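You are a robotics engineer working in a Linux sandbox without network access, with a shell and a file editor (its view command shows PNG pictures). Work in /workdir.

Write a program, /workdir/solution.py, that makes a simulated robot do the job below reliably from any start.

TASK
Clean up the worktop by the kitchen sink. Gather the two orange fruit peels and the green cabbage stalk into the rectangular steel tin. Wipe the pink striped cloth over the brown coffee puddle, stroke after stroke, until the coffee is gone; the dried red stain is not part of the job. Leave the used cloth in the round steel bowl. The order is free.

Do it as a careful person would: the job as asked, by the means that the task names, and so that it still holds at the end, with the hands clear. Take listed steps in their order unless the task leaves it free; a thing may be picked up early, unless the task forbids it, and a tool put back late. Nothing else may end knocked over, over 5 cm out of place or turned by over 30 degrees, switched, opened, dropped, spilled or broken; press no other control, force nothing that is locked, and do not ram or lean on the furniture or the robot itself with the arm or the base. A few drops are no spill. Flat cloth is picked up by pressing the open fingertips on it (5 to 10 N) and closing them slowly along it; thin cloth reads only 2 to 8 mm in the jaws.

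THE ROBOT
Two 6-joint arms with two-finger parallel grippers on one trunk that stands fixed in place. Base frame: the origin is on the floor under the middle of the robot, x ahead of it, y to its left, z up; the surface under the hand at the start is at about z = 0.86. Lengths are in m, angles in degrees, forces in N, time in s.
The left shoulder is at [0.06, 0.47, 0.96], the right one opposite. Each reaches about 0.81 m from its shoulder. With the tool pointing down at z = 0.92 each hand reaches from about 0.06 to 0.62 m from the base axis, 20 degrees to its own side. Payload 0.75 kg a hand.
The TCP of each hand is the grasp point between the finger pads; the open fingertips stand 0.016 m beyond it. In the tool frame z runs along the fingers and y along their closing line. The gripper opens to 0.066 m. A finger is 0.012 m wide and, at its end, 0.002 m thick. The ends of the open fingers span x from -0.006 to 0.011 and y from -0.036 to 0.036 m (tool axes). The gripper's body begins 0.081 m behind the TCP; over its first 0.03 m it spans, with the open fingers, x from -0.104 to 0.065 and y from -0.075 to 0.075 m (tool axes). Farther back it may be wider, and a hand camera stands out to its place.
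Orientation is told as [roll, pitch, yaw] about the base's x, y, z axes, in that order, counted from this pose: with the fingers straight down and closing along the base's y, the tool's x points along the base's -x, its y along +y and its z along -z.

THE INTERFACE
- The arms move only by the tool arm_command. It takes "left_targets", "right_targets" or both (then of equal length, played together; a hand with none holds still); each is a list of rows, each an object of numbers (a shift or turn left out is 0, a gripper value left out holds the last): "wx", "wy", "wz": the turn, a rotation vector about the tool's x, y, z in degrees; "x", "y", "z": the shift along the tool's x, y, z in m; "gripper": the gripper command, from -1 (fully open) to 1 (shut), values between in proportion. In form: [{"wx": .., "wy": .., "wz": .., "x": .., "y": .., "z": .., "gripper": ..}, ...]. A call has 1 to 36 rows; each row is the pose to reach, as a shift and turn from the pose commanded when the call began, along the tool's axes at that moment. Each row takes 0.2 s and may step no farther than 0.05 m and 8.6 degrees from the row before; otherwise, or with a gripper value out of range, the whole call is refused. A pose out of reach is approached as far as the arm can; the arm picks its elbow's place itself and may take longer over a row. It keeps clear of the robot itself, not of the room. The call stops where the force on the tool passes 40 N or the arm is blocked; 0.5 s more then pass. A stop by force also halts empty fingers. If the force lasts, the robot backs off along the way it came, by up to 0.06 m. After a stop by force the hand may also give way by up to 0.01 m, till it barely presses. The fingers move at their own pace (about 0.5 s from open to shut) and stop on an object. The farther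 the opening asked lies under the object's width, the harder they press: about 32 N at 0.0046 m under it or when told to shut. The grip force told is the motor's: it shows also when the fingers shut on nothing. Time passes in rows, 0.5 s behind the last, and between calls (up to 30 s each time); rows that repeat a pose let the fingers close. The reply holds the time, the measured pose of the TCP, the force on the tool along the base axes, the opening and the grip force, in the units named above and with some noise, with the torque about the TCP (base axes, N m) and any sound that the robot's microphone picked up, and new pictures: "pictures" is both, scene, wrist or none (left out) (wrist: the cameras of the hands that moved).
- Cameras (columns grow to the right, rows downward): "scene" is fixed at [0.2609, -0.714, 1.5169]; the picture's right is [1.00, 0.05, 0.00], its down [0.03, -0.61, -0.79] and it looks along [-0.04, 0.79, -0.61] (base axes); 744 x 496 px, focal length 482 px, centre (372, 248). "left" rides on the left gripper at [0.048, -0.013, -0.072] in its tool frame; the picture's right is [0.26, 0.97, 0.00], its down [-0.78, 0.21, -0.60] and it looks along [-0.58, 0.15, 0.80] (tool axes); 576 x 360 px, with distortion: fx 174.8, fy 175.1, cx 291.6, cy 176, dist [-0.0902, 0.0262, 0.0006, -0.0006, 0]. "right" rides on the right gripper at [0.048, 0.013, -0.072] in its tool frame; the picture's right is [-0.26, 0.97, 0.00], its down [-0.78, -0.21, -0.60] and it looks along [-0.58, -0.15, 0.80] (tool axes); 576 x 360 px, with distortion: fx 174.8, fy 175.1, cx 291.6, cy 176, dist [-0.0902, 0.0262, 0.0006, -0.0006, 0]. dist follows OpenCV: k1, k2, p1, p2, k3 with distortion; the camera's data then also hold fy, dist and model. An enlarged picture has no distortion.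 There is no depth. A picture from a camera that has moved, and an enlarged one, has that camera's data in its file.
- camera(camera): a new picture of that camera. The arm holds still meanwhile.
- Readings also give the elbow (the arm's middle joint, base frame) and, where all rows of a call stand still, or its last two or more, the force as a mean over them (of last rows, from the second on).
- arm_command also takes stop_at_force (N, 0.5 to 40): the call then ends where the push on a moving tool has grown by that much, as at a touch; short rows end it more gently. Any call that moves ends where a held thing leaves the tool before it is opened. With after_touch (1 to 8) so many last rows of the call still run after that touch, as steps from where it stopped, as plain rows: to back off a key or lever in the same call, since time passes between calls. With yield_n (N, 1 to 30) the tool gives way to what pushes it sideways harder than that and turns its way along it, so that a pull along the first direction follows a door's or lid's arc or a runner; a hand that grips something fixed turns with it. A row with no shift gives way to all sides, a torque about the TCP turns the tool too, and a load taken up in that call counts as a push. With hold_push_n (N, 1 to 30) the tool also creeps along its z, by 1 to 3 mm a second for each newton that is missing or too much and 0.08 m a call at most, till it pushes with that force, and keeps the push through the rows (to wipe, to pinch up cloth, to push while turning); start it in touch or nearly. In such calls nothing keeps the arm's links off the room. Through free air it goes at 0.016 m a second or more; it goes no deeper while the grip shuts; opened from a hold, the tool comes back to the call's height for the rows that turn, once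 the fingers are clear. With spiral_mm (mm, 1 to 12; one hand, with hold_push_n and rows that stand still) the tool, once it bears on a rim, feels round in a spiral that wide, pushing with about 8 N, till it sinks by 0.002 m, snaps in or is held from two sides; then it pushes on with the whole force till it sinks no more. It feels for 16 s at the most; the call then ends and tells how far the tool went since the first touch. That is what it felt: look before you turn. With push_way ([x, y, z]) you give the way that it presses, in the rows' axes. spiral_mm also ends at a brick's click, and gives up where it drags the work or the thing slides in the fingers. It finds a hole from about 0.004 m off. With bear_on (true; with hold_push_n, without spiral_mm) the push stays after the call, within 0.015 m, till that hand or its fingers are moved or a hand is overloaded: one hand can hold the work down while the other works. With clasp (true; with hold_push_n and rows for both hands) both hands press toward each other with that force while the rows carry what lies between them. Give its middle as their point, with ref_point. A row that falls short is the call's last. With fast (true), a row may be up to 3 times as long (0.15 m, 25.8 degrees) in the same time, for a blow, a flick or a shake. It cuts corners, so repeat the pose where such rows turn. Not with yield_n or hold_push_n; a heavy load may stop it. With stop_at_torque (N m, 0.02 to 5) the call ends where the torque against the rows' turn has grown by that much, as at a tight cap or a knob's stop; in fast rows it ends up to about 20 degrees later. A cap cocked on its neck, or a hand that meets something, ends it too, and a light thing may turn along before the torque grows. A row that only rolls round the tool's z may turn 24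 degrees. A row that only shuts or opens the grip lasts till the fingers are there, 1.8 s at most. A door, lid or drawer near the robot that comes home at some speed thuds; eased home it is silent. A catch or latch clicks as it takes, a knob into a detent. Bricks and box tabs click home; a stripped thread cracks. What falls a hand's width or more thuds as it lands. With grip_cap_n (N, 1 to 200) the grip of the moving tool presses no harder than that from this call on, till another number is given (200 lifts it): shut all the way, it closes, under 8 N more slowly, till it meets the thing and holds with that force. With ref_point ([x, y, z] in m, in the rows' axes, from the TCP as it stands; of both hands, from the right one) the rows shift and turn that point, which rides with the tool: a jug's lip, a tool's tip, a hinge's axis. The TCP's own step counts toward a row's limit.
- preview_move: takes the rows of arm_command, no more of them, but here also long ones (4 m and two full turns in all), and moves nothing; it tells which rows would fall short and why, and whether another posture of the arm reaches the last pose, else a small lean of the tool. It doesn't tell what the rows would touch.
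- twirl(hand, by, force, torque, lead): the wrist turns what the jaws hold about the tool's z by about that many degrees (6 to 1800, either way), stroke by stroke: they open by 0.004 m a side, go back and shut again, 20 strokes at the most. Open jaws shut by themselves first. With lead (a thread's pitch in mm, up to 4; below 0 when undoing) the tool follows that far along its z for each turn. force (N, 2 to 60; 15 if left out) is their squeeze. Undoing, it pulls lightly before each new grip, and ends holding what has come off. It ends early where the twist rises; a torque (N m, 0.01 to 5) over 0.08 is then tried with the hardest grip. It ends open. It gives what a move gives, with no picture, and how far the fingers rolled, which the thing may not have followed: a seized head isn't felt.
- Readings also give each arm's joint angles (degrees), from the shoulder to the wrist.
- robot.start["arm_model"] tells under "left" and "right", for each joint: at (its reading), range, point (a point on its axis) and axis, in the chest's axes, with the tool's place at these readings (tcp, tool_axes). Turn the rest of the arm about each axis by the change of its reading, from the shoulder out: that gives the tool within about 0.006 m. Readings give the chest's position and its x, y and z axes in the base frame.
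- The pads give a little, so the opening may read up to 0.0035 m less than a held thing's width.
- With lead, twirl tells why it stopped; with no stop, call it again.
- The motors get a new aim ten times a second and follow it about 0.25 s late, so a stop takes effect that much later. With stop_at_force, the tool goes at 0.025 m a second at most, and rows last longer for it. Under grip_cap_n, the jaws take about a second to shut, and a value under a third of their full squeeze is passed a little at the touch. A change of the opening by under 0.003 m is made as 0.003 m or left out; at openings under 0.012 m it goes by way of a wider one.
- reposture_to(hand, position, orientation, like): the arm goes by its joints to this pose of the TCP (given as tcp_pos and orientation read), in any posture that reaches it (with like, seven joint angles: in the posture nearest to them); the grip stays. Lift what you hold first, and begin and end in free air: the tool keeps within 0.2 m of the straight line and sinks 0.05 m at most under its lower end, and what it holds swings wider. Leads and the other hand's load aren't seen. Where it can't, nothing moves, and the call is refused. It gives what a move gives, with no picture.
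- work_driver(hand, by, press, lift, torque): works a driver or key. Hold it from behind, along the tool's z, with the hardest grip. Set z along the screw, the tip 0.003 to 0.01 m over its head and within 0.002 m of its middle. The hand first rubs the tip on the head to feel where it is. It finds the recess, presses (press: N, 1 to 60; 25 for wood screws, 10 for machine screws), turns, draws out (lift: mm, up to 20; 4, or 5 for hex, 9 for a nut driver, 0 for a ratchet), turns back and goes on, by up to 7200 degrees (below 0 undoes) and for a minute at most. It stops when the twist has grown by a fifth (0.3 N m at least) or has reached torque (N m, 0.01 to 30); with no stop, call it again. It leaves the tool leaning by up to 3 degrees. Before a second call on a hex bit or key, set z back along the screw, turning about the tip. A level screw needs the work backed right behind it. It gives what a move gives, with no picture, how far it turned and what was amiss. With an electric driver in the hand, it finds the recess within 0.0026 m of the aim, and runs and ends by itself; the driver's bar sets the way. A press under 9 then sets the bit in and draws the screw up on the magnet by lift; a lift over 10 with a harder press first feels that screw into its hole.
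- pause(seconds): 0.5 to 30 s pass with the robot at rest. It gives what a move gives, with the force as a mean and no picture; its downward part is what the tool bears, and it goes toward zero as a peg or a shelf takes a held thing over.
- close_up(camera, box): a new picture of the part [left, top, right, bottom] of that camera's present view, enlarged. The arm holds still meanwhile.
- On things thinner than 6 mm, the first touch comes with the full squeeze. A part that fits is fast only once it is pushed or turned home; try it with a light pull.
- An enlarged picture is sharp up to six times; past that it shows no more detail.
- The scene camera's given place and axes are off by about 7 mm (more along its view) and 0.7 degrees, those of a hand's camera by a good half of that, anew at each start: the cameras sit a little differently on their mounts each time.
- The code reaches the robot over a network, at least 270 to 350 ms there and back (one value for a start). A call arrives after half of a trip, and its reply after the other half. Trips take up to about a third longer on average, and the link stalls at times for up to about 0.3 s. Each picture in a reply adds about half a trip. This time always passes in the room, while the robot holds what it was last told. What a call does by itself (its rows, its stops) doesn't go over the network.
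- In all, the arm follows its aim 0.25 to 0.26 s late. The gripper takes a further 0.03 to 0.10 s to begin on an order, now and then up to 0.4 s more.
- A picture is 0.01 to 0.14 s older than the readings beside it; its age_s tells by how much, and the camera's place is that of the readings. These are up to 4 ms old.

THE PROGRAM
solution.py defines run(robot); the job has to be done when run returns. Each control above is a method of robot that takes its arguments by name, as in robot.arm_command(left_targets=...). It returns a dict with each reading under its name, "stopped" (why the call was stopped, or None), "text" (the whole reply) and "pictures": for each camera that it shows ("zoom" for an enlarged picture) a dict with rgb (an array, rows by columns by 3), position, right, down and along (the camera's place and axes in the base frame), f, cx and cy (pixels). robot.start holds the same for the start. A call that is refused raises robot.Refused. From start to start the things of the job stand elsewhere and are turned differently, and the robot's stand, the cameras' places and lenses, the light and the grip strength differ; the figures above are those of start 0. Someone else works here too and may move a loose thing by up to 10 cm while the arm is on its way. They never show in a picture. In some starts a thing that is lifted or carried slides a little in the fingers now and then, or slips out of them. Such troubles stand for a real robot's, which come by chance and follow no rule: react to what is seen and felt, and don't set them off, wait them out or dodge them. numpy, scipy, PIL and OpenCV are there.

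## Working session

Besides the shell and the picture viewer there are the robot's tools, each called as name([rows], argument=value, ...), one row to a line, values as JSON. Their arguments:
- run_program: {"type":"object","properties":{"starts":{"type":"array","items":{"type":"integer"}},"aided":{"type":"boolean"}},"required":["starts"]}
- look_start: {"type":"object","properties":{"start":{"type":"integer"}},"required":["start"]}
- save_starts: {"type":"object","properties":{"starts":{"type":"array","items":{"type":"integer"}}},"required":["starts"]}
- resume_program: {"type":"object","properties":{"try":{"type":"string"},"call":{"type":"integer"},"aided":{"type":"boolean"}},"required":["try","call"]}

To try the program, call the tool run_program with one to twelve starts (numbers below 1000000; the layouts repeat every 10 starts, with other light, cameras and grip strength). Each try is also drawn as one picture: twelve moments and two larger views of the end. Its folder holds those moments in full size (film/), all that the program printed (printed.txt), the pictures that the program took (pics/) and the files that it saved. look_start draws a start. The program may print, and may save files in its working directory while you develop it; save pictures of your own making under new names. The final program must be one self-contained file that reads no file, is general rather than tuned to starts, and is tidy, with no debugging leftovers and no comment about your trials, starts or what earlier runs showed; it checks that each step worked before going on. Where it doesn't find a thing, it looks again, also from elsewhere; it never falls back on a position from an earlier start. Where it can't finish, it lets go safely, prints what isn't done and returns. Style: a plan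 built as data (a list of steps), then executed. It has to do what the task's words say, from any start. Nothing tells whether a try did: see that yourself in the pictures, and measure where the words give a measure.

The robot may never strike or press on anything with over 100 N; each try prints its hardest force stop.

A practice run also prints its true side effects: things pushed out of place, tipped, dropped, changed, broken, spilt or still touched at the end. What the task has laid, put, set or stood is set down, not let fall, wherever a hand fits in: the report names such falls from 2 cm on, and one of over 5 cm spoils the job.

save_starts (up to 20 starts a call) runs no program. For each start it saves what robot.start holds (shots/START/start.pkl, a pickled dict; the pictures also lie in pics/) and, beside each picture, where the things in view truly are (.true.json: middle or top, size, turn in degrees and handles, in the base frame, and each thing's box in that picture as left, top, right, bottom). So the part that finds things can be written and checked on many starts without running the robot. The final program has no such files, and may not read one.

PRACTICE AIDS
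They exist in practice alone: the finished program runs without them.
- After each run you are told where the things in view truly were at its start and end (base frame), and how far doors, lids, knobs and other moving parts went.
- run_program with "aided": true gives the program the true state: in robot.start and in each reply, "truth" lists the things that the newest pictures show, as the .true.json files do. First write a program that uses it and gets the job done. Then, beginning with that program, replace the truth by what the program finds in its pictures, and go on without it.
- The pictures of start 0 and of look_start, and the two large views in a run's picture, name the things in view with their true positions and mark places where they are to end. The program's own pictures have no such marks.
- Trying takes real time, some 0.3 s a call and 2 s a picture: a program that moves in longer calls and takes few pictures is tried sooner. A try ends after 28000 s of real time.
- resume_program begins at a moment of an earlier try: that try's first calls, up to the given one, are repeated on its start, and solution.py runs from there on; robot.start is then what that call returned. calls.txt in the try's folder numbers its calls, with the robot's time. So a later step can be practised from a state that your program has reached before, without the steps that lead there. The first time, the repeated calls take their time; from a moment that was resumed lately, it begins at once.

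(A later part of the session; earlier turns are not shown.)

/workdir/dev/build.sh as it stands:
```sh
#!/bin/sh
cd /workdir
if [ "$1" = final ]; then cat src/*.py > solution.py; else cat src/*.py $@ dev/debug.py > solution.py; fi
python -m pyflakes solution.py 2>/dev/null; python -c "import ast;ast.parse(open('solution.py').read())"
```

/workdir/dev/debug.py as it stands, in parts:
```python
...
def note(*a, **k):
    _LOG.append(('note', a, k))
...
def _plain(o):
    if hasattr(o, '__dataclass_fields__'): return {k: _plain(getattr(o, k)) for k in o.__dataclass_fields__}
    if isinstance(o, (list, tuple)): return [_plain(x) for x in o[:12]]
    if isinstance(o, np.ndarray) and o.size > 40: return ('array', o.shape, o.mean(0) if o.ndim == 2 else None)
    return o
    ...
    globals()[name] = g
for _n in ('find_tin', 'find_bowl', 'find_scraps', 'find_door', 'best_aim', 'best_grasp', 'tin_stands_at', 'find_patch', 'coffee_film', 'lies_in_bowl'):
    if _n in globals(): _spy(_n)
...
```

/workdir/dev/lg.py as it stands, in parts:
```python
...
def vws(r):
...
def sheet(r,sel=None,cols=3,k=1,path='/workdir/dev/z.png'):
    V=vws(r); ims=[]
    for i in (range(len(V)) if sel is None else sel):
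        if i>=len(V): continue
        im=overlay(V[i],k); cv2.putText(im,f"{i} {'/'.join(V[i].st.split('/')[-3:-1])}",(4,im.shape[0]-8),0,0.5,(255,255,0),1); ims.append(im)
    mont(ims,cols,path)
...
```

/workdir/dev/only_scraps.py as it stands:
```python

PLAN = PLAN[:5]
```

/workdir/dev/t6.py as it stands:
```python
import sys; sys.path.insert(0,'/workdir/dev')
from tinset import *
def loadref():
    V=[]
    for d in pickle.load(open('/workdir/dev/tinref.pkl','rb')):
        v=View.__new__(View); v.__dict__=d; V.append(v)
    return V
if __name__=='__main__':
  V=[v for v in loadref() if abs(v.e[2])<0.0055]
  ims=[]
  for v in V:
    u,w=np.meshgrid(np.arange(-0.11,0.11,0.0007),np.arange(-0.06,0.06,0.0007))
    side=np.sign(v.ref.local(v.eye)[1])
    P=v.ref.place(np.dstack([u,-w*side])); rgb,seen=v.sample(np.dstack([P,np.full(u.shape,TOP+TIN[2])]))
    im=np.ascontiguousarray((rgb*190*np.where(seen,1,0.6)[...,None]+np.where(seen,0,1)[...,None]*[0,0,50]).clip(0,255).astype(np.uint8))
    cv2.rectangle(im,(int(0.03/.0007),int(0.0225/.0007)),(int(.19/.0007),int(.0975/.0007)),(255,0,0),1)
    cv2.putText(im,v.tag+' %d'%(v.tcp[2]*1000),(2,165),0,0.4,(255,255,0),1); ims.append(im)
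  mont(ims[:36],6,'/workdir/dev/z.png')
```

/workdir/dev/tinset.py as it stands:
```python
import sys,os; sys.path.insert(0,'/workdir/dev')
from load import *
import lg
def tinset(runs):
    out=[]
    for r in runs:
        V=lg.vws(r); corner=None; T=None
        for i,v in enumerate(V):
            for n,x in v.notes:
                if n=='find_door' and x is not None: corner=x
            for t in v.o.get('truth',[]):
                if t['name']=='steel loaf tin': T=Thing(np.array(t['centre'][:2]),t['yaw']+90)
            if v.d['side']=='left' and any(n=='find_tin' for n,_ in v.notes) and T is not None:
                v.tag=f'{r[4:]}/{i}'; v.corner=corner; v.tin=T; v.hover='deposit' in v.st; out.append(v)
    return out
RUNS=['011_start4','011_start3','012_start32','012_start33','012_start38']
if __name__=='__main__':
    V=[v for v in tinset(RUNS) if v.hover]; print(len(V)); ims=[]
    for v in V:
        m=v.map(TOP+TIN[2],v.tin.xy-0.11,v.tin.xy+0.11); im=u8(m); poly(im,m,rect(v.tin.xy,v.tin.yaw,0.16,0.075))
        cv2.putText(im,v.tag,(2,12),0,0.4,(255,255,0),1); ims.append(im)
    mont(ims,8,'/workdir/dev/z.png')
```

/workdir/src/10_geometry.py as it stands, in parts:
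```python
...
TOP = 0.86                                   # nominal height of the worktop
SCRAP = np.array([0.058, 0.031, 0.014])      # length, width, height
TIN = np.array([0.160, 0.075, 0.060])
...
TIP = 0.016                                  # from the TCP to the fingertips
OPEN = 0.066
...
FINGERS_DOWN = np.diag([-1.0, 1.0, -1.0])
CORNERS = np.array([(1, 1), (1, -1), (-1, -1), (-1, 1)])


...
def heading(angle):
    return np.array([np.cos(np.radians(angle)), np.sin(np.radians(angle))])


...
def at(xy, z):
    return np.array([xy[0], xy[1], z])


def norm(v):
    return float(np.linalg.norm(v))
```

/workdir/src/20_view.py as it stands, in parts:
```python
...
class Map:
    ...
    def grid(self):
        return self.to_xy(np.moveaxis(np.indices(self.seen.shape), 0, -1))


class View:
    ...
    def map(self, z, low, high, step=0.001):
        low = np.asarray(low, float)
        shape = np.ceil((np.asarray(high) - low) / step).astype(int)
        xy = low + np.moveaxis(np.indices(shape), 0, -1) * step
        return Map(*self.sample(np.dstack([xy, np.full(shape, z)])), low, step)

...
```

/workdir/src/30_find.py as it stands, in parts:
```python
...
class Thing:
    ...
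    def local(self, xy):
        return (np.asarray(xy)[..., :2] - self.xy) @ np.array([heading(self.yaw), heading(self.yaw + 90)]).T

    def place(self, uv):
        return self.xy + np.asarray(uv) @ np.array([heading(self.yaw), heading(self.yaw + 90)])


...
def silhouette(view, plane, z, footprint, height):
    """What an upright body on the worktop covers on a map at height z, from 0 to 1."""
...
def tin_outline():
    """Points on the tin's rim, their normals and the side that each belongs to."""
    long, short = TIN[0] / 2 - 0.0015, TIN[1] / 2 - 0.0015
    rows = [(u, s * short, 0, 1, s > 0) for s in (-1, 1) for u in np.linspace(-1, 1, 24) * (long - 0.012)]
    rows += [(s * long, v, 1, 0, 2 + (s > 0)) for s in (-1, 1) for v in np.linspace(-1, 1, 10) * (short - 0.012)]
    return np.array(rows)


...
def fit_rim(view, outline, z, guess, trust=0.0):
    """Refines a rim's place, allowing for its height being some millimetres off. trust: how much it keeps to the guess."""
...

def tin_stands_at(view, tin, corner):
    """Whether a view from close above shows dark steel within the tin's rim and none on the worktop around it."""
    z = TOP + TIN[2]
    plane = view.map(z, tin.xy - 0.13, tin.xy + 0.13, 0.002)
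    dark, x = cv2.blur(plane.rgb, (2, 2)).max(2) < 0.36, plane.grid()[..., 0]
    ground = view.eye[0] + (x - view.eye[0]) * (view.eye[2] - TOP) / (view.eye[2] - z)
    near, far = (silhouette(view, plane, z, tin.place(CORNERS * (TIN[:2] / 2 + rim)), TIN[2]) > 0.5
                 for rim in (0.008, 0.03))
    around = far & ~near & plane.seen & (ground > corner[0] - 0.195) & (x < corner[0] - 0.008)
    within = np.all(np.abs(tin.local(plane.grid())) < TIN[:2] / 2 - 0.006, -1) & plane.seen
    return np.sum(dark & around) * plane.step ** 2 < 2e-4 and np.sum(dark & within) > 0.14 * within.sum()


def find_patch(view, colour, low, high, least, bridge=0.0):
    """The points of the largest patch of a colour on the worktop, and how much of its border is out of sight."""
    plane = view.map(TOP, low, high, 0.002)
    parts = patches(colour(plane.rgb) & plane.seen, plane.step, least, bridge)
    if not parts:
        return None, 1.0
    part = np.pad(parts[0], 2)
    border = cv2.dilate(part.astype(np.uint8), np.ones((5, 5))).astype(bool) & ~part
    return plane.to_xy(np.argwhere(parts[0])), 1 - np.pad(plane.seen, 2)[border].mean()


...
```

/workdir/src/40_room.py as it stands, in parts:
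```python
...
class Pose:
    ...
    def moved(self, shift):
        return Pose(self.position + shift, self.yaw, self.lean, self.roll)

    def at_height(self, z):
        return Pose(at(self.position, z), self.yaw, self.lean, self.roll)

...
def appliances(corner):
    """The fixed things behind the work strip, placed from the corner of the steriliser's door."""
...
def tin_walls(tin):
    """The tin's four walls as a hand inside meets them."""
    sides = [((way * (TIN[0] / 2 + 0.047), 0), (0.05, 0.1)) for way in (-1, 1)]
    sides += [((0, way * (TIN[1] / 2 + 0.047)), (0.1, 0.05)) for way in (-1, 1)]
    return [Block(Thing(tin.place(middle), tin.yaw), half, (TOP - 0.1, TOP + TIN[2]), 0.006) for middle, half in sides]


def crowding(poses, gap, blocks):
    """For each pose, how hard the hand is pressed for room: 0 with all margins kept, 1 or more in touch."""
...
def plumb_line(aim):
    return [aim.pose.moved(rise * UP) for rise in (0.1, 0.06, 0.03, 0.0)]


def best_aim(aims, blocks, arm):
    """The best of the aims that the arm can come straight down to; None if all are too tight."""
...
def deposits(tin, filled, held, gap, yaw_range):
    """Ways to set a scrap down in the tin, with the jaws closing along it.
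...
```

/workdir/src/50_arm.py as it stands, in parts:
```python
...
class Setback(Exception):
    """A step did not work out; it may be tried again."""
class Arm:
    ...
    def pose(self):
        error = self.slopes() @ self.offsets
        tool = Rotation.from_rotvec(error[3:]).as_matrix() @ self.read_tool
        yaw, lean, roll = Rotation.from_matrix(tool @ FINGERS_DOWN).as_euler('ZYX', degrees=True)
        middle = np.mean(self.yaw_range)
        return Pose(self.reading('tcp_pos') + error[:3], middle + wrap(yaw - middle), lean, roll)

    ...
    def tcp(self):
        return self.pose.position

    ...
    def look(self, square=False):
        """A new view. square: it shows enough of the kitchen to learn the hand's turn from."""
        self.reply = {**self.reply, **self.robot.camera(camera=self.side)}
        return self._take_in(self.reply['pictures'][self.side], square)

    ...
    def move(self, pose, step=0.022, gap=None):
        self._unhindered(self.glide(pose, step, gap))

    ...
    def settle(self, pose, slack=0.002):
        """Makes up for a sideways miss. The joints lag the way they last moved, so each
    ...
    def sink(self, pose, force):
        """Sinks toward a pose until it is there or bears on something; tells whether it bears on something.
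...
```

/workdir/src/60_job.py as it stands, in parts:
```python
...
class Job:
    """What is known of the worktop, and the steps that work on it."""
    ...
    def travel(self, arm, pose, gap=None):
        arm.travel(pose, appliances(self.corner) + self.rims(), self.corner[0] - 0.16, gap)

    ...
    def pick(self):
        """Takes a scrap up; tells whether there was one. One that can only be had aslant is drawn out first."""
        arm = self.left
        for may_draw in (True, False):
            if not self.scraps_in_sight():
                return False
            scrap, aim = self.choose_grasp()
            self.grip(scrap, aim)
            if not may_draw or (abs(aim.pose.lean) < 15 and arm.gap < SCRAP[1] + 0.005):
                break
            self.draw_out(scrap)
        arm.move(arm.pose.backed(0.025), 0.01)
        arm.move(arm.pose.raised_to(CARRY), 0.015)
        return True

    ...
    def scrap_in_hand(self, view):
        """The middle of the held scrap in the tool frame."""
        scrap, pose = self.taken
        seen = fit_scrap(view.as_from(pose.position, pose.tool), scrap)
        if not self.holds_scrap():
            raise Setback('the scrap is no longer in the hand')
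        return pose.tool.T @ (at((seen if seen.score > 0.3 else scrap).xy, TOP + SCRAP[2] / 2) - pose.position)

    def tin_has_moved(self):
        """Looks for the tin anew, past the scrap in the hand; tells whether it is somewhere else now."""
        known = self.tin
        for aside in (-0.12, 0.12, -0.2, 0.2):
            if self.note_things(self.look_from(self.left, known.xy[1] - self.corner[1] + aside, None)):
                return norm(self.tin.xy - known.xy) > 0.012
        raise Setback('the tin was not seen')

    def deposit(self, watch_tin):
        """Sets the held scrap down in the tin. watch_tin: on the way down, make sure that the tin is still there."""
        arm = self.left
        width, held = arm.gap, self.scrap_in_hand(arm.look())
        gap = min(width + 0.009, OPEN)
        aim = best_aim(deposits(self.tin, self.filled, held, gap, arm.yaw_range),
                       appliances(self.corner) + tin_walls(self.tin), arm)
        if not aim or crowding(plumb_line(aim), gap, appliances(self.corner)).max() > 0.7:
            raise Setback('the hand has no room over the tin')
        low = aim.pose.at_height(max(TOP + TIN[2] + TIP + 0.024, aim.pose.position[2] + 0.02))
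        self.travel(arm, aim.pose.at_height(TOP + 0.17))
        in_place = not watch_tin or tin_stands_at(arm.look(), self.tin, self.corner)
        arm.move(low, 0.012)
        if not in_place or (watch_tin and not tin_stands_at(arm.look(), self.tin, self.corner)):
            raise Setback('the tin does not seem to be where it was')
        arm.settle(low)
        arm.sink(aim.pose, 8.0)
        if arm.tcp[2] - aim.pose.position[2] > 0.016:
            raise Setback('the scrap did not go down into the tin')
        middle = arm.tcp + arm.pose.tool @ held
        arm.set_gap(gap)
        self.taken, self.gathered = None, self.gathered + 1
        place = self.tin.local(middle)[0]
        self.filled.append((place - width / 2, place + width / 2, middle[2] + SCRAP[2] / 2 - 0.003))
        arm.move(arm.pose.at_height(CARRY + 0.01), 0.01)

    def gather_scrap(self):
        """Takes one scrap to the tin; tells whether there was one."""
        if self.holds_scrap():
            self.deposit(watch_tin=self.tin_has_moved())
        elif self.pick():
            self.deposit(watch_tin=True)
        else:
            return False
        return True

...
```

View /workdir/dev/z.png

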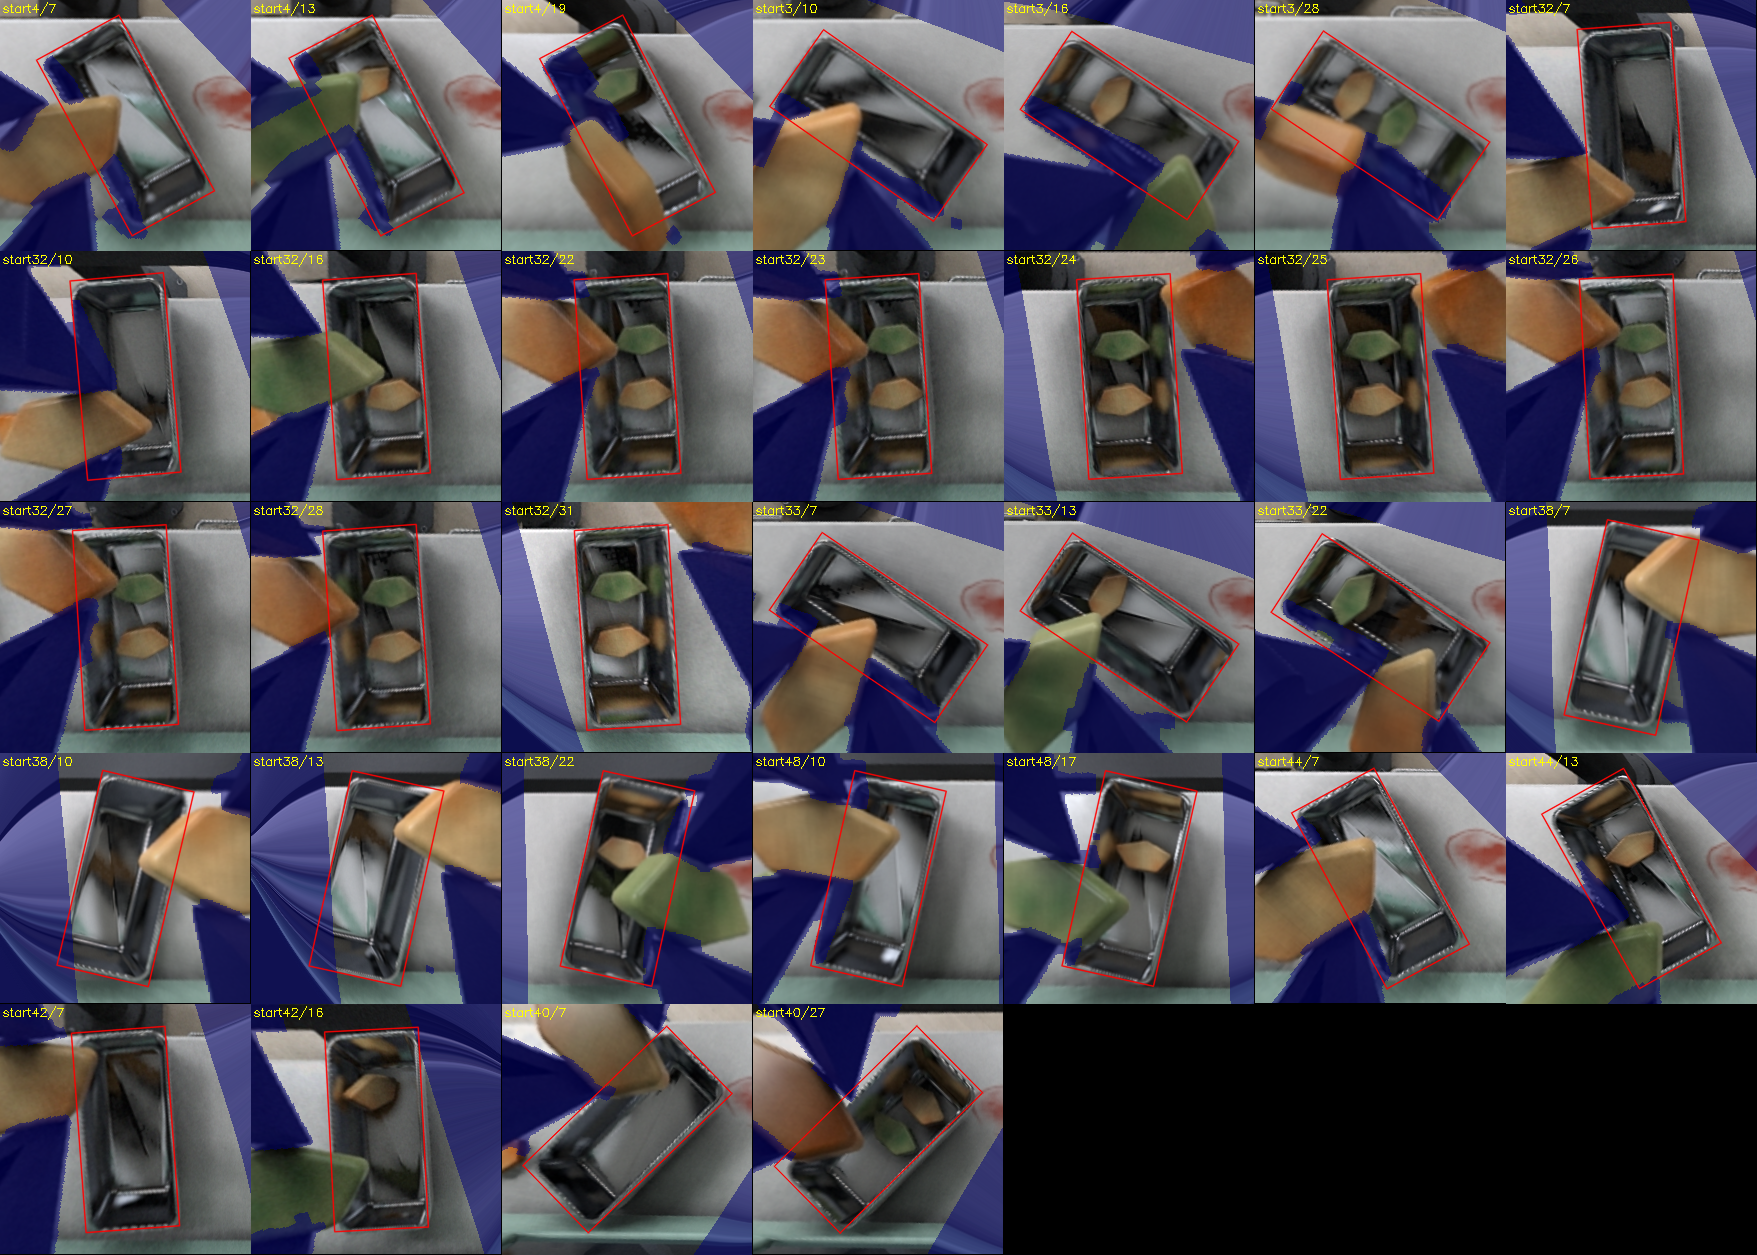

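```bash
cd /workdir && cat > dev/t9.py <<'E'
import sys; sys.path.insert(0,'/workdir/dev')
from t6 import *
V=[v for v in loadref() if v.tcp[2]>1.0 and np.any(v.d.get('mount',0)) and v.tag not in('start32/23','start32/25','start32/27','start32/28','start38/13','start32/26')]
def area(view,tin,corner):
    z = TOP + TIN[2]
    plane = view.map(z, tin.xy - 0.13, tin.xy + 0.13, 0.002)
    rgb=cv2.blur(plane.rgb, (2, 2)); x= plane.grid()[..., 0]
    soft=cv2.dilate((rgb[...,2]<0.85*rgb.max(2)).astype(np.uint8),np.ones((3,3)))>0
    dark = (rgb.max(2) < 0.33)
    ground = view.eye[0] + (x - view.eye[0]) * (view.eye[2] - TOP) / (view.eye[2] - z)
    near, far = (silhouette(view, plane, z, tin.place(CORNERS * (TIN[:2] / 2 + rim)), TIN[2]) > 0.5 for rim in (0.008, 0.03))
    around = far & ~near & plane.seen & (ground > corner[0] - 0.195) & (x < corner[0] - 0.008)&~soft
    within = np.all(np.abs(tin.local(plane.grid())) < TIN[:2] / 2 - 0.006, -1) & plane.seen
    return int(np.sum(dark & around)*4), np.sum(dark & within)/max(within.sum(),1)
for v in V:
    t=fit_rim(v,tin_outline(),TOP+TIN[2],v.known,0.0005); out=[]
    for d in (0.025,0.05,0.09):
        for a in (0,60,100,180,240,280):
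            u=fit_rim(v,tin_outline(),TOP+TIN[2],Thing(t.xy+d*heading(t.yaw+a),t.yaw),0.0005); s,w=area(v,u,v.corner)
            out.append('%2d%s'%(u.score*100,'=' if norm(u.xy-t.xy)<0.008 else 'x' if s>200 or w<0.1 else ' '))
        out.append('|')
    print(f'{v.tag:11s} {t.score:.2f} %3d %.2f |'%area(v,t,v.corner),*out)
E
python dev/t9.py
```

```text
start32/7   0.58   0 0.55 | 29  25x 26x 37x 24  25  | 23x 14x 14x 16  27x 23x |  4x 29x 10x 11x 32x 16x |
start32/10  0.43   0 0.34 | 23  25  26  33x 14x 22  | 20x 15x 15x 11  21x 18x | 11  24x  9x  5  12x 13x |
start32/16  0.60   0 0.42 | 31  21x 27x 38x 27  27x | 31x  8x  9x 30x 24x 31x | 14  23x  7x 11  26x 16x |
start32/22  0.47   0 0.40 | 24  24  26  32x 22  24  | 33x 13x 12x 26x 14x 23x | 11  18x  7x  9  14x 16x |
start32/24  0.45   0 0.56 | 37  15  17x 54  28x 21x | 43x 22x 19x 35x 18x 23x | 15x 27x 12x  8x 28x 17x |
start32/31  0.49   0 0.36 | 27x 15  17  46  32x 32x | 43x 10x 22  48   6x 24x | 19  32x 11x 13  31x 11x |
start33/7   0.50   0 0.46 | 18  32  31  20x 27  27  | 12x  8x 12x 10x 17x 19x |  7  12x 10x  8x 13x 15x |
start33/13  0.51   0 0.50 | 26  25x 26x 26x 22  26  | 16x 10x 13x 20x 11x 24x |  7  15x 12x 13x 13x 14x |
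start33/22  0.41   0 0.48 | 24  12  21  19x 21  22  | 12  10x 10x 10  14x 15x | 12  14x 12x 12x 12x 14x |
start38/7   0.53   0 0.23 | 40x 29x 32x 38  18x 22x | 16x  7x 18x 38  24x 23x |  9  15x 17x  8  16x 13x |
start38/10  0.50   0 0.39 | 40  29x 33x 40  15  27  |  7x  7x 16x 16x 27x 33x |  8x 18x 16x  9  14x 14x |
start38/22  0.47   0 0.35 | 33  23  22  37  24  25x | 11x  4x 11x 24  20x 20x | 10  11x 16x 11  13x 12x |
start48/10  0.43 272 0.28 | 26x 23x 24x 26x 25x 21x | 12x 12x 18x 24x 22x 14x |  5  12x 13x  5x  6x 19x |
start48/17  0.52 252 0.30 | 20x 25x 26x 29x 26x 26x | 11   8x 19x 26x 16x 19x |  9  11x 14x  6x 10x 11x |
start44/7   0.47   0 0.28 | 26  20  31  26x 28  26  | 20x  6x  9x 13x 15x 19x |  8  11x 11x 12  13x 13x |
start44/13  0.51   0 0.34 | 26  30  29  28x 12x 24  | 19x 16x  8x 19  15x 17x |  9  16x 14x 14x 17x 13x |
start42/7   0.64   0 0.63 | 35  24x 29x 42x 27x 27x | 35  11x 10x 29x 17x 25x |  9x 26x  8x  5x 16x 16x |
start42/16  0.58   0 0.46 | 26  29  29x 47x 27  26  | 30  15x 12x 22x 24x 20x |  3x 27x 14x 16x 29x 15x |
start40/7   0.57 820 0.38 | 25x 19x 21x 36x 29x 30x | 19x 15x 25x 19x  3x  7x |  6x 13x 14x  7x 10x 25x |
start40/27  0.52 940 0.51 | 30x  8x 22x 31x 17x 32x | 14x 12x 21x 18x 13x  6x | 12x 13x 12x 10x 17x 26x |
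```

```bash
cd /workdir && cat > dev/t9.py <<'E'
import sys; sys.path.insert(0,'/workdir/dev')
from t6 import *
t=None
for v in loadref():
    if not np.any(v.d.get('mount',0)): continue
    if v.tcp[2]>1.0: t=fit_rim(v,tin_outline(),TOP+TIN[2],v.known,0.0005); continue
    u=fit_rim(v,tin_outline(),TOP+TIN[2],t,0.001); sg=np.sign(v.ref.local(v.eye)[1])
    print(v.tag,(t.local(u.xy)*[1000,1000*sg]).round(1),round(u.yaw-t.yaw,1),'%.2f'%u.score,'vs ref',(v.ref.local(u.xy)*[1000,1000*sg]).round())
E
python dev/t9.py
```

```text
start32/8 [1.2 1.4] -0.2 0.46 vs ref [-2.  1.]
start32/9 [1.3 1.6] -0.1 0.47 vs ref [-1.  0.]
start32/11 [0.8 0. ] -0.1 0.49 vs ref [1. 3.]
start32/17 [1.9 0.2] -0.5 0.43 vs ref [-1. -6.]
start32/29 [0.8 0.5] -0.3 0.38 vs ref [ -2. -15.]
start32/30 [0.7 0.5] -0.4 0.38 vs ref [ -1. -16.]
start32/32 [-2.  1.] 0.1 0.45 vs ref [ -2. -11.]
start33/8 [-1.  -0.2] -0.3 0.35 vs ref [ 1. -1.]
start33/14 [-0.4 -0.1] -0.5 0.37 vs ref [-0. -2.]
start33/23 [0.5 2.7] -0.9 0.32 vs ref [ 7. -7.]
start38/8 [0.9 0.4] -0.1 0.44 vs ref [-1. -8.]
start38/9 [0.9 0.3] 0.0 0.45 vs ref [ 0. -8.]
start38/11 [1.7 0.1] 0.2 0.39 vs ref [ 3. -8.]
start38/12 [ 1.7 -0.3] -0.5 0.39 vs ref [ 3. -9.]
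start38/14 [-0.4  0.2] -0.0 0.40 vs ref [ 4. -7.]
start38/23 [-2.2  0.6] -0.2 0.38 vs ref [ -6. -16.]
start44/8 [-2.1 -0.9] -0.5 0.39 vs ref [ 2. -0.]
start42/8 [ 0.8 -0.2] -0.5 0.36 vs ref [-2. -3.]
```

```bash
cd /workdir && python dev/lg.py 013_start40 55 130 | cut -c1-170 | grep -v "find_door\|find_bowl" | sed 's/ C(3[^ ]*.*//' | head -90; python -c "
import sys; sys.path.insert(0,'dev')
import lg
V=lg.vws('013_start40'); n=len(V); print(n)
lg.sheet('013_start40',range(n-12,n),3,1)"
```

```text
55 l grip/sink (328,115,879) (-2,0,-90) F (-5,5,-2) g49.0/0 row 3 (left hand): force
56 l grip/set_gap (328,115,879) (-2,0,-89) F (-5,6,0) g28.4/5 
       touch miss 0.2 offsets [ 0.9 -0.2  0.6 -2.2 -1.1  0.5] -0.9
57 l gather_scrap/pick (326,117,888) (-4,1,-90) F (-1,1,-10) g28.4/5 
58 l gather_scrap/pick (330,113,988) (-4,1,-90) F (0,2,-9) g28.4/5 
59 PIC16 gather_scrap/deposit TRUE p(341,293,871)-140.0 T(374,268,890)46.0 s(331,104,976)-90.0^2 p(403,114,867)-63.0
       best_aim (373,273,884) -136,0,5 c220.5 t0.0
62 PIC17 gather_scrap/deposit TRUE p(341,293,871)-140.0 T(374,268,890)46.0 s(367,267,1024)-135.0^6 p(403,114,867)-63.0
       tin_stands_at False
63 l gather_scrap/deposit (370,273,977) (6,-2,-136) F (2,0,7) g28.4/6 
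65 PIC18 tin_has_moved/look_from TRUE p(341,293,871)-140.0 T(374,268,890)46.0 s(276,141,1096)-15.0^12 p(403,114,867)-63.0
       find_tin (376,268)134° s0.39
       find_scraps p(404,122)-74° s0.44
66 PIC19 gather_scrap/deposit 
       best_aim (374,274,884) -136,0,5 c220.4 t0.0
68 l gather_scrap/deposit (372,274,964) (5,-2,-136) F (2,-2,6) g28.4/6 
69 l deposit/sink (374,272,888) (5,-2,-135) F (3,-1,6) g28.4/5 
70 l deposit/set_gap (375,273,888) (5,-2,-135) F (2,-1,1) g37.4/0 
71 l gather_scrap/deposit (371,274,979) (3,-3,-135) F (0,-1,-10) g37.4/0 
73 PIC20 scraps_in_sight/look_from TRUE p(338,297,871)-138.0 T(374,268,890)46.0 s(369,268,871)-136.0 p(403,114,867)-63.0
       find_tin (375,270)134° s0.44
       find_scraps p(403,119)-64° s0.78
       best_grasp (396,119,881) -26,-39,5 c333.2 t23.3
76 PIC21 come_down_on/sight 
       find_scraps p(404,115)-64° s0.72
77 l come_down_on/follow (380,129,898) (4,-37,-24) F (-9,11,2) g65.5/0 
78 PIC22 come_down_on/sight 
       find_scraps p(402,114)-60° s0.69
79 l settle/follow (380,124,905) (5,-38,-23) F (-8,11,2) g65.5/0 
80 l grip/sink (401,117,880) (4,-38,-23) F (0,2,-2) g65.5/0 row 11 (left hand): force
81 l grip/sink (402,117,881) (4,-38,-23) F (3,1,-2) g65.9/0 row 3 (left hand): force
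82 l grip/set_gap (401,117,880) (4,-38,-23) F (2,-3,0) g36.4/4 
       touch miss -0.3 offsets [ 0.9 -0.1  0.5 -2.2 -1.   0.5] -0.9
83 l pick/draw_out (324,132,881) (5,-37,-24) F (7,-14,-6) g34.9/4 
84 l draw_out/set_gap (324,133,882) (5,-37,-23) F (0,0,2) g54.4/0 
88 PIC23 scraps_in_sight/look_from TRUE p(338,297,871)-138.0 T(374,268,890)46.0 s(369,268,871)-136.0 p(325,123,867)-54.0
       find_tin (376,270)133° s0.44
       find_scraps p(326,129)-56° s0.80
       best_grasp (327,127,876) -56,0,0 c2.0 t0.0
91 PIC24 come_down_on/sight 
       find_scraps p(324,128)-55° s0.79
92 l come_down_on/follow (326,127,902) (-2,0,-55) F (2,-3,6) g49.7/0 
93 PIC25 come_down_on/sight 
       find_scraps p(324,128)-56° s0.69
94 l grip/sink (325,128,878) (-2,1,-54) F (-5,7,-3) g49.7/0 row 9 (left hand): force
95 l grip/sink (326,127,879) (-2,0,-54) F (0,0,-1) g49.7/0 row 4 (left hand): force
96 l grip/set_gap (325,128,878) (-2,0,-54) F (-1,2,1) g29.2/6 
       touch miss 0.2 offsets [ 0.9 -0.1  0.4 -2.2 -1.   0.5] -1.0
97 l gather_scrap/pick (323,131,888) (-2,2,-54) F (0,1,-9) g29.2/6 
98 l gather_scrap/pick (324,129,988) (-2,2,-54) F (0,0,-10) g29.2/6 
99 PIC26 gather_scrap/deposit TRUE p(338,297,871)-138.0 T(374,268,890)46.0 s(369,268,871)-136.0 p(326,125,976)-53.0^2
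       best_aim (375,270,900) -137,0,5 c310.3 t2.8
102 PIC27 gather_scrap/deposit TRUE p(338,297,871)-138.0 T(374,268,890)46.0 s(369,268,871)-136.0 p(375,266,1023)-134.0^6
       tin_stands_at False
103 l gather_scrap/deposit (373,271,976) (6,-2,-136) F (2,0,7) g29.2/5 
105 PIC28 tin_has_moved/look_from TRUE p(338,297,871)-138.0 T(374,268,890)46.0 s(369,268,871)-136.0 p(273,144,1096)-16.0^12
       find_tin (375,266)134° s0.42
       find_scraps 
106 PIC29 gather_scrap/deposit 
       best_aim (374,266,900) -136,0,5 c310.3 t0.0
108 l gather_scrap/deposit (374,266,962) (5,-2,-136) F (1,-2,7) g28.8/4 
109 l deposit/sink (375,266,906) (6,-2,-135) F (2,-2,10) g27.0/4 
110 l deposit/set_gap (376,266,906) (6,-2,-135) F (2,0,1) g38.2/0 
111 l gather_scrap/deposit (373,267,976) (3,-3,-135) F (0,1,-10) g38.2/0 
30
```

View /workdir/dev/z.png

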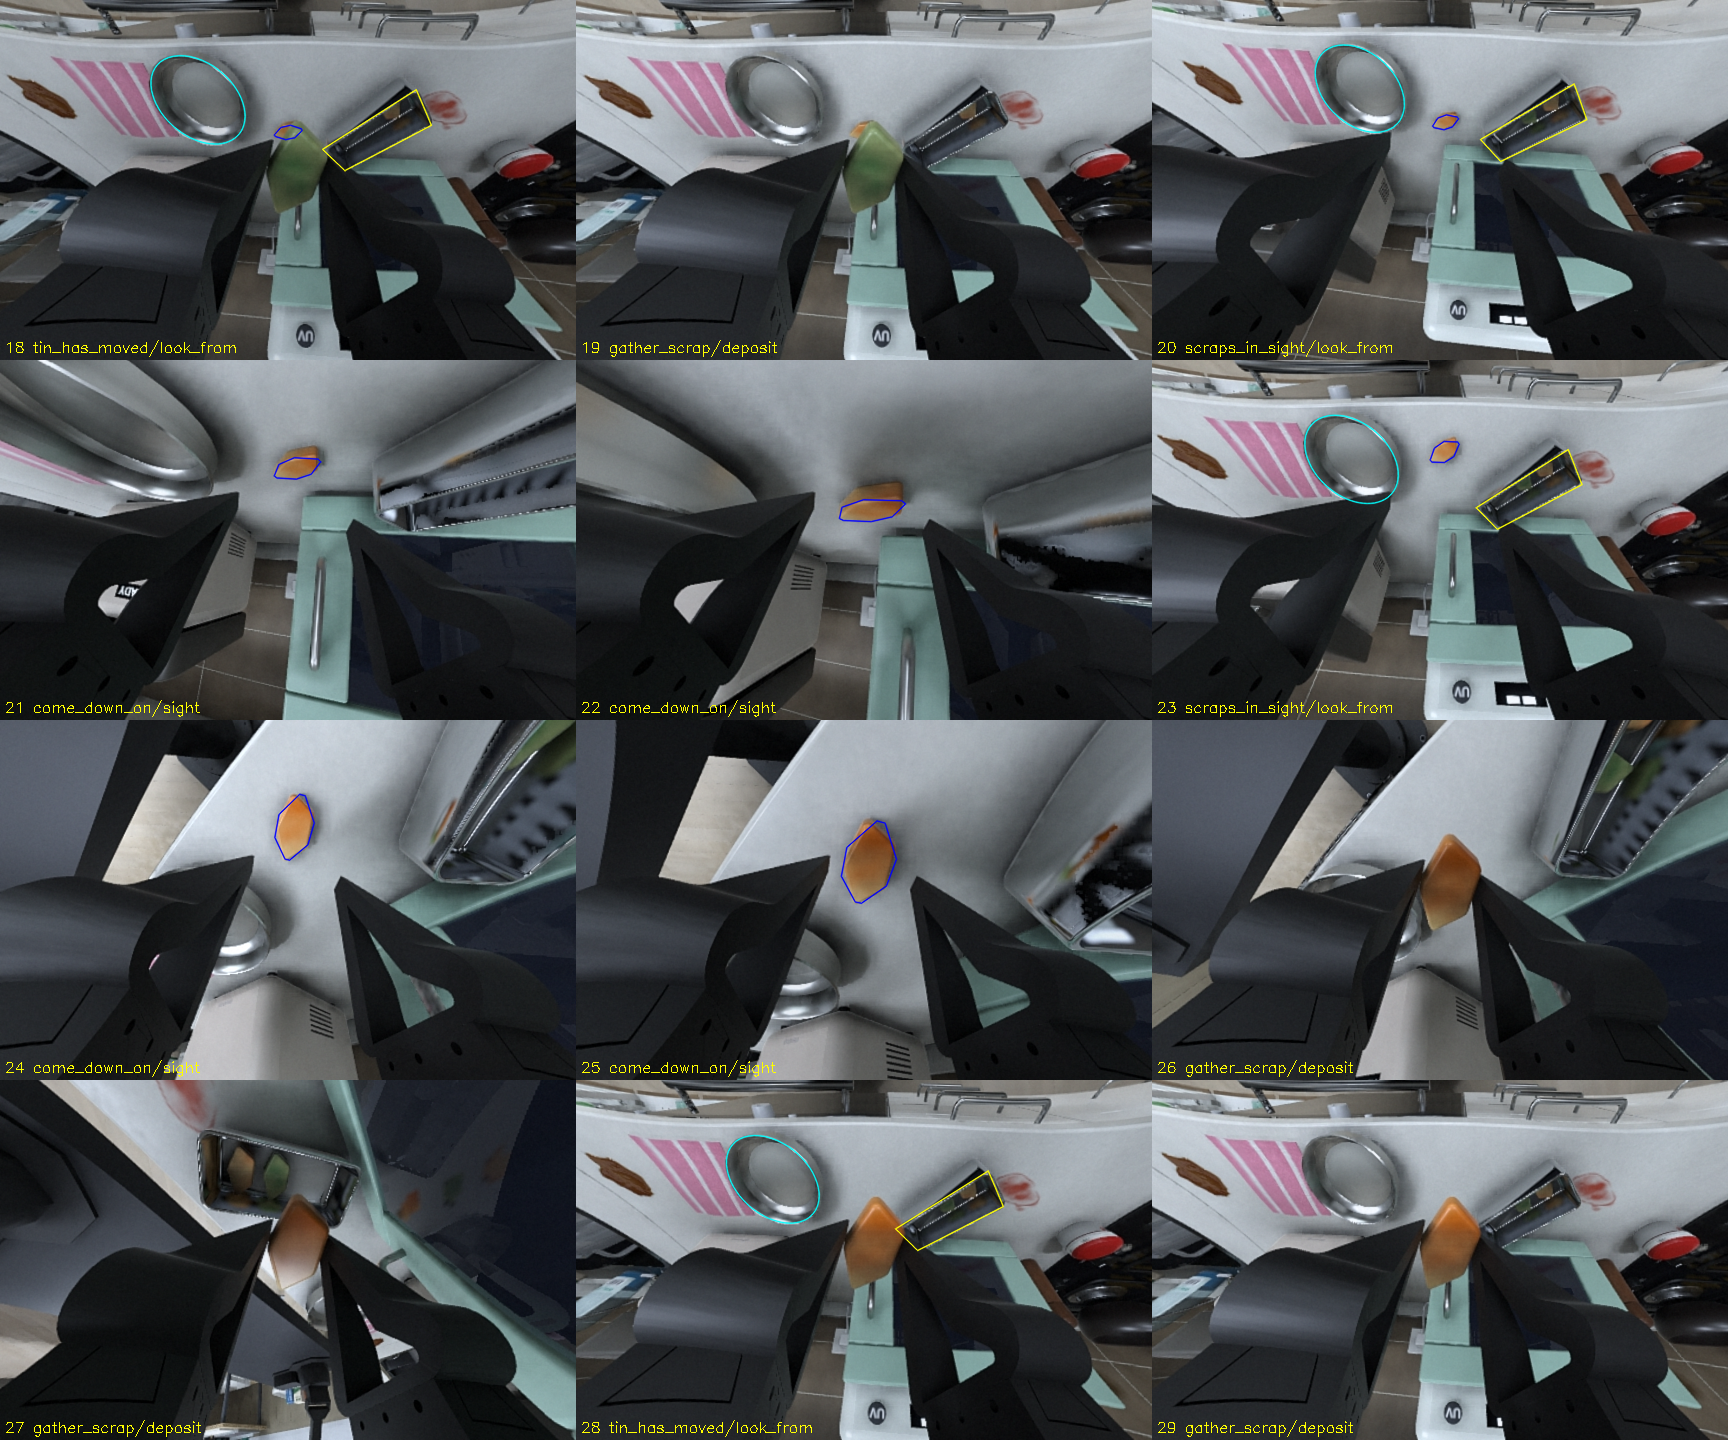

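```bash
cd /workdir && python - <<'E'
s=open('src/30_find.py').read()
a=s.index('def tin_stands_at'); b=s.index('def find_patch')
s=s[:a]+s[b:]
open('src/30_find.py','w').write(s)
s=open('src/10_geometry.py').read()
s=s.replace("CORNERS = np.array([(1, 1), (1, -1), (-1, -1), (-1, 1)])\n","")
open('src/10_geometry.py','w').write(s)
s=open('src/60_job.py').read()
a=s.index('    def deposit(self'); b=s.index("        arm.sink(aim.pose, 8.0)\n        if arm.tcp[2] - aim.pose.position[2] > 0.016")
s=s[:a]+'''    def follow_tin(self, pose, least, doubt):
        """Fits the tin's rim from close above, and tells where that puts a pose over the tin.
        doubt: a fit that scores less than least means that the tin was moved."""
        known = self.tin
        tin = fit_rim(self.left.look(), tin_outline(), TOP + TIN[2], known, trust=0.0005)
        if tin.score >= least:
            self.tin = tin
        elif doubt:
            raise Setback('the tin does not seem to be where it was')
        xy = self.tin.place(known.local(pose.position))
        return replace(pose, position=at(xy, pose.position[2]), yaw=pose.yaw + self.tin.yaw - known.yaw)

    def deposit(self, doubt):
        """Sets the held scrap down in the tin."""
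        arm = self.left
        width, held = arm.gap, self.scrap_in_hand(arm.look())
        gap = min(width + 0.009, OPEN)
        aim = best_aim(deposits(self.tin, self.filled, held, gap, arm.yaw_range),
                       appliances(self.corner) + tin_walls(self.tin), arm)
        if not aim or crowding(plumb_line(aim), gap, appliances(self.corner)).max() > 0.7:
            raise Setback('the hand has no room over the tin')
        low = max(TOP + TIN[2] + TIP + 0.024, aim.pose.position[2] + 0.02)
        self.travel(arm, aim.pose.at_height(TOP + 0.17))
        aim.pose = self.follow_tin(aim.pose, 0.35, doubt)
        arm.move(aim.pose.at_height(low), 0.012)
        aim.pose = self.follow_tin(aim.pose, 0.26, doubt)
        arm.settle(aim.pose.at_height(low))
'''+s[b:]
s=s.replace("self.deposit(watch_tin=self.tin_has_moved())","self.deposit(doubt=self.tin_has_moved())").replace("self.deposit(watch_tin=True)","self.deposit(doubt=True)")
s=s.replace("if not may_draw or (abs(aim.pose.lean) < 15 and arm.gap < SCRAP[1] + 0.005):","if not may_draw or (abs(aim.pose.lean) < 19 and abs(aim.pose.roll) < 9 and arm.gap < SCRAP[1] + 0.002):")
open('src/60_job.py','w').write(s)
s=open('dev/debug.py').read()
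s=s.replace("'tin_stands_at', ","")
s+='''
_follow = Job.follow_tin
_fit = fit_rim
def fit_rim(view, outline, z, guess, trust=0.0):
    r = _fit(view, outline, z, guess, trust)
    if trust: note('find_tin', _plain(r))
    return r
'''
open('dev/debug.py','w').write(s)
E
dev/build.sh dev/only_scraps.py
```

```text
(no output)
```

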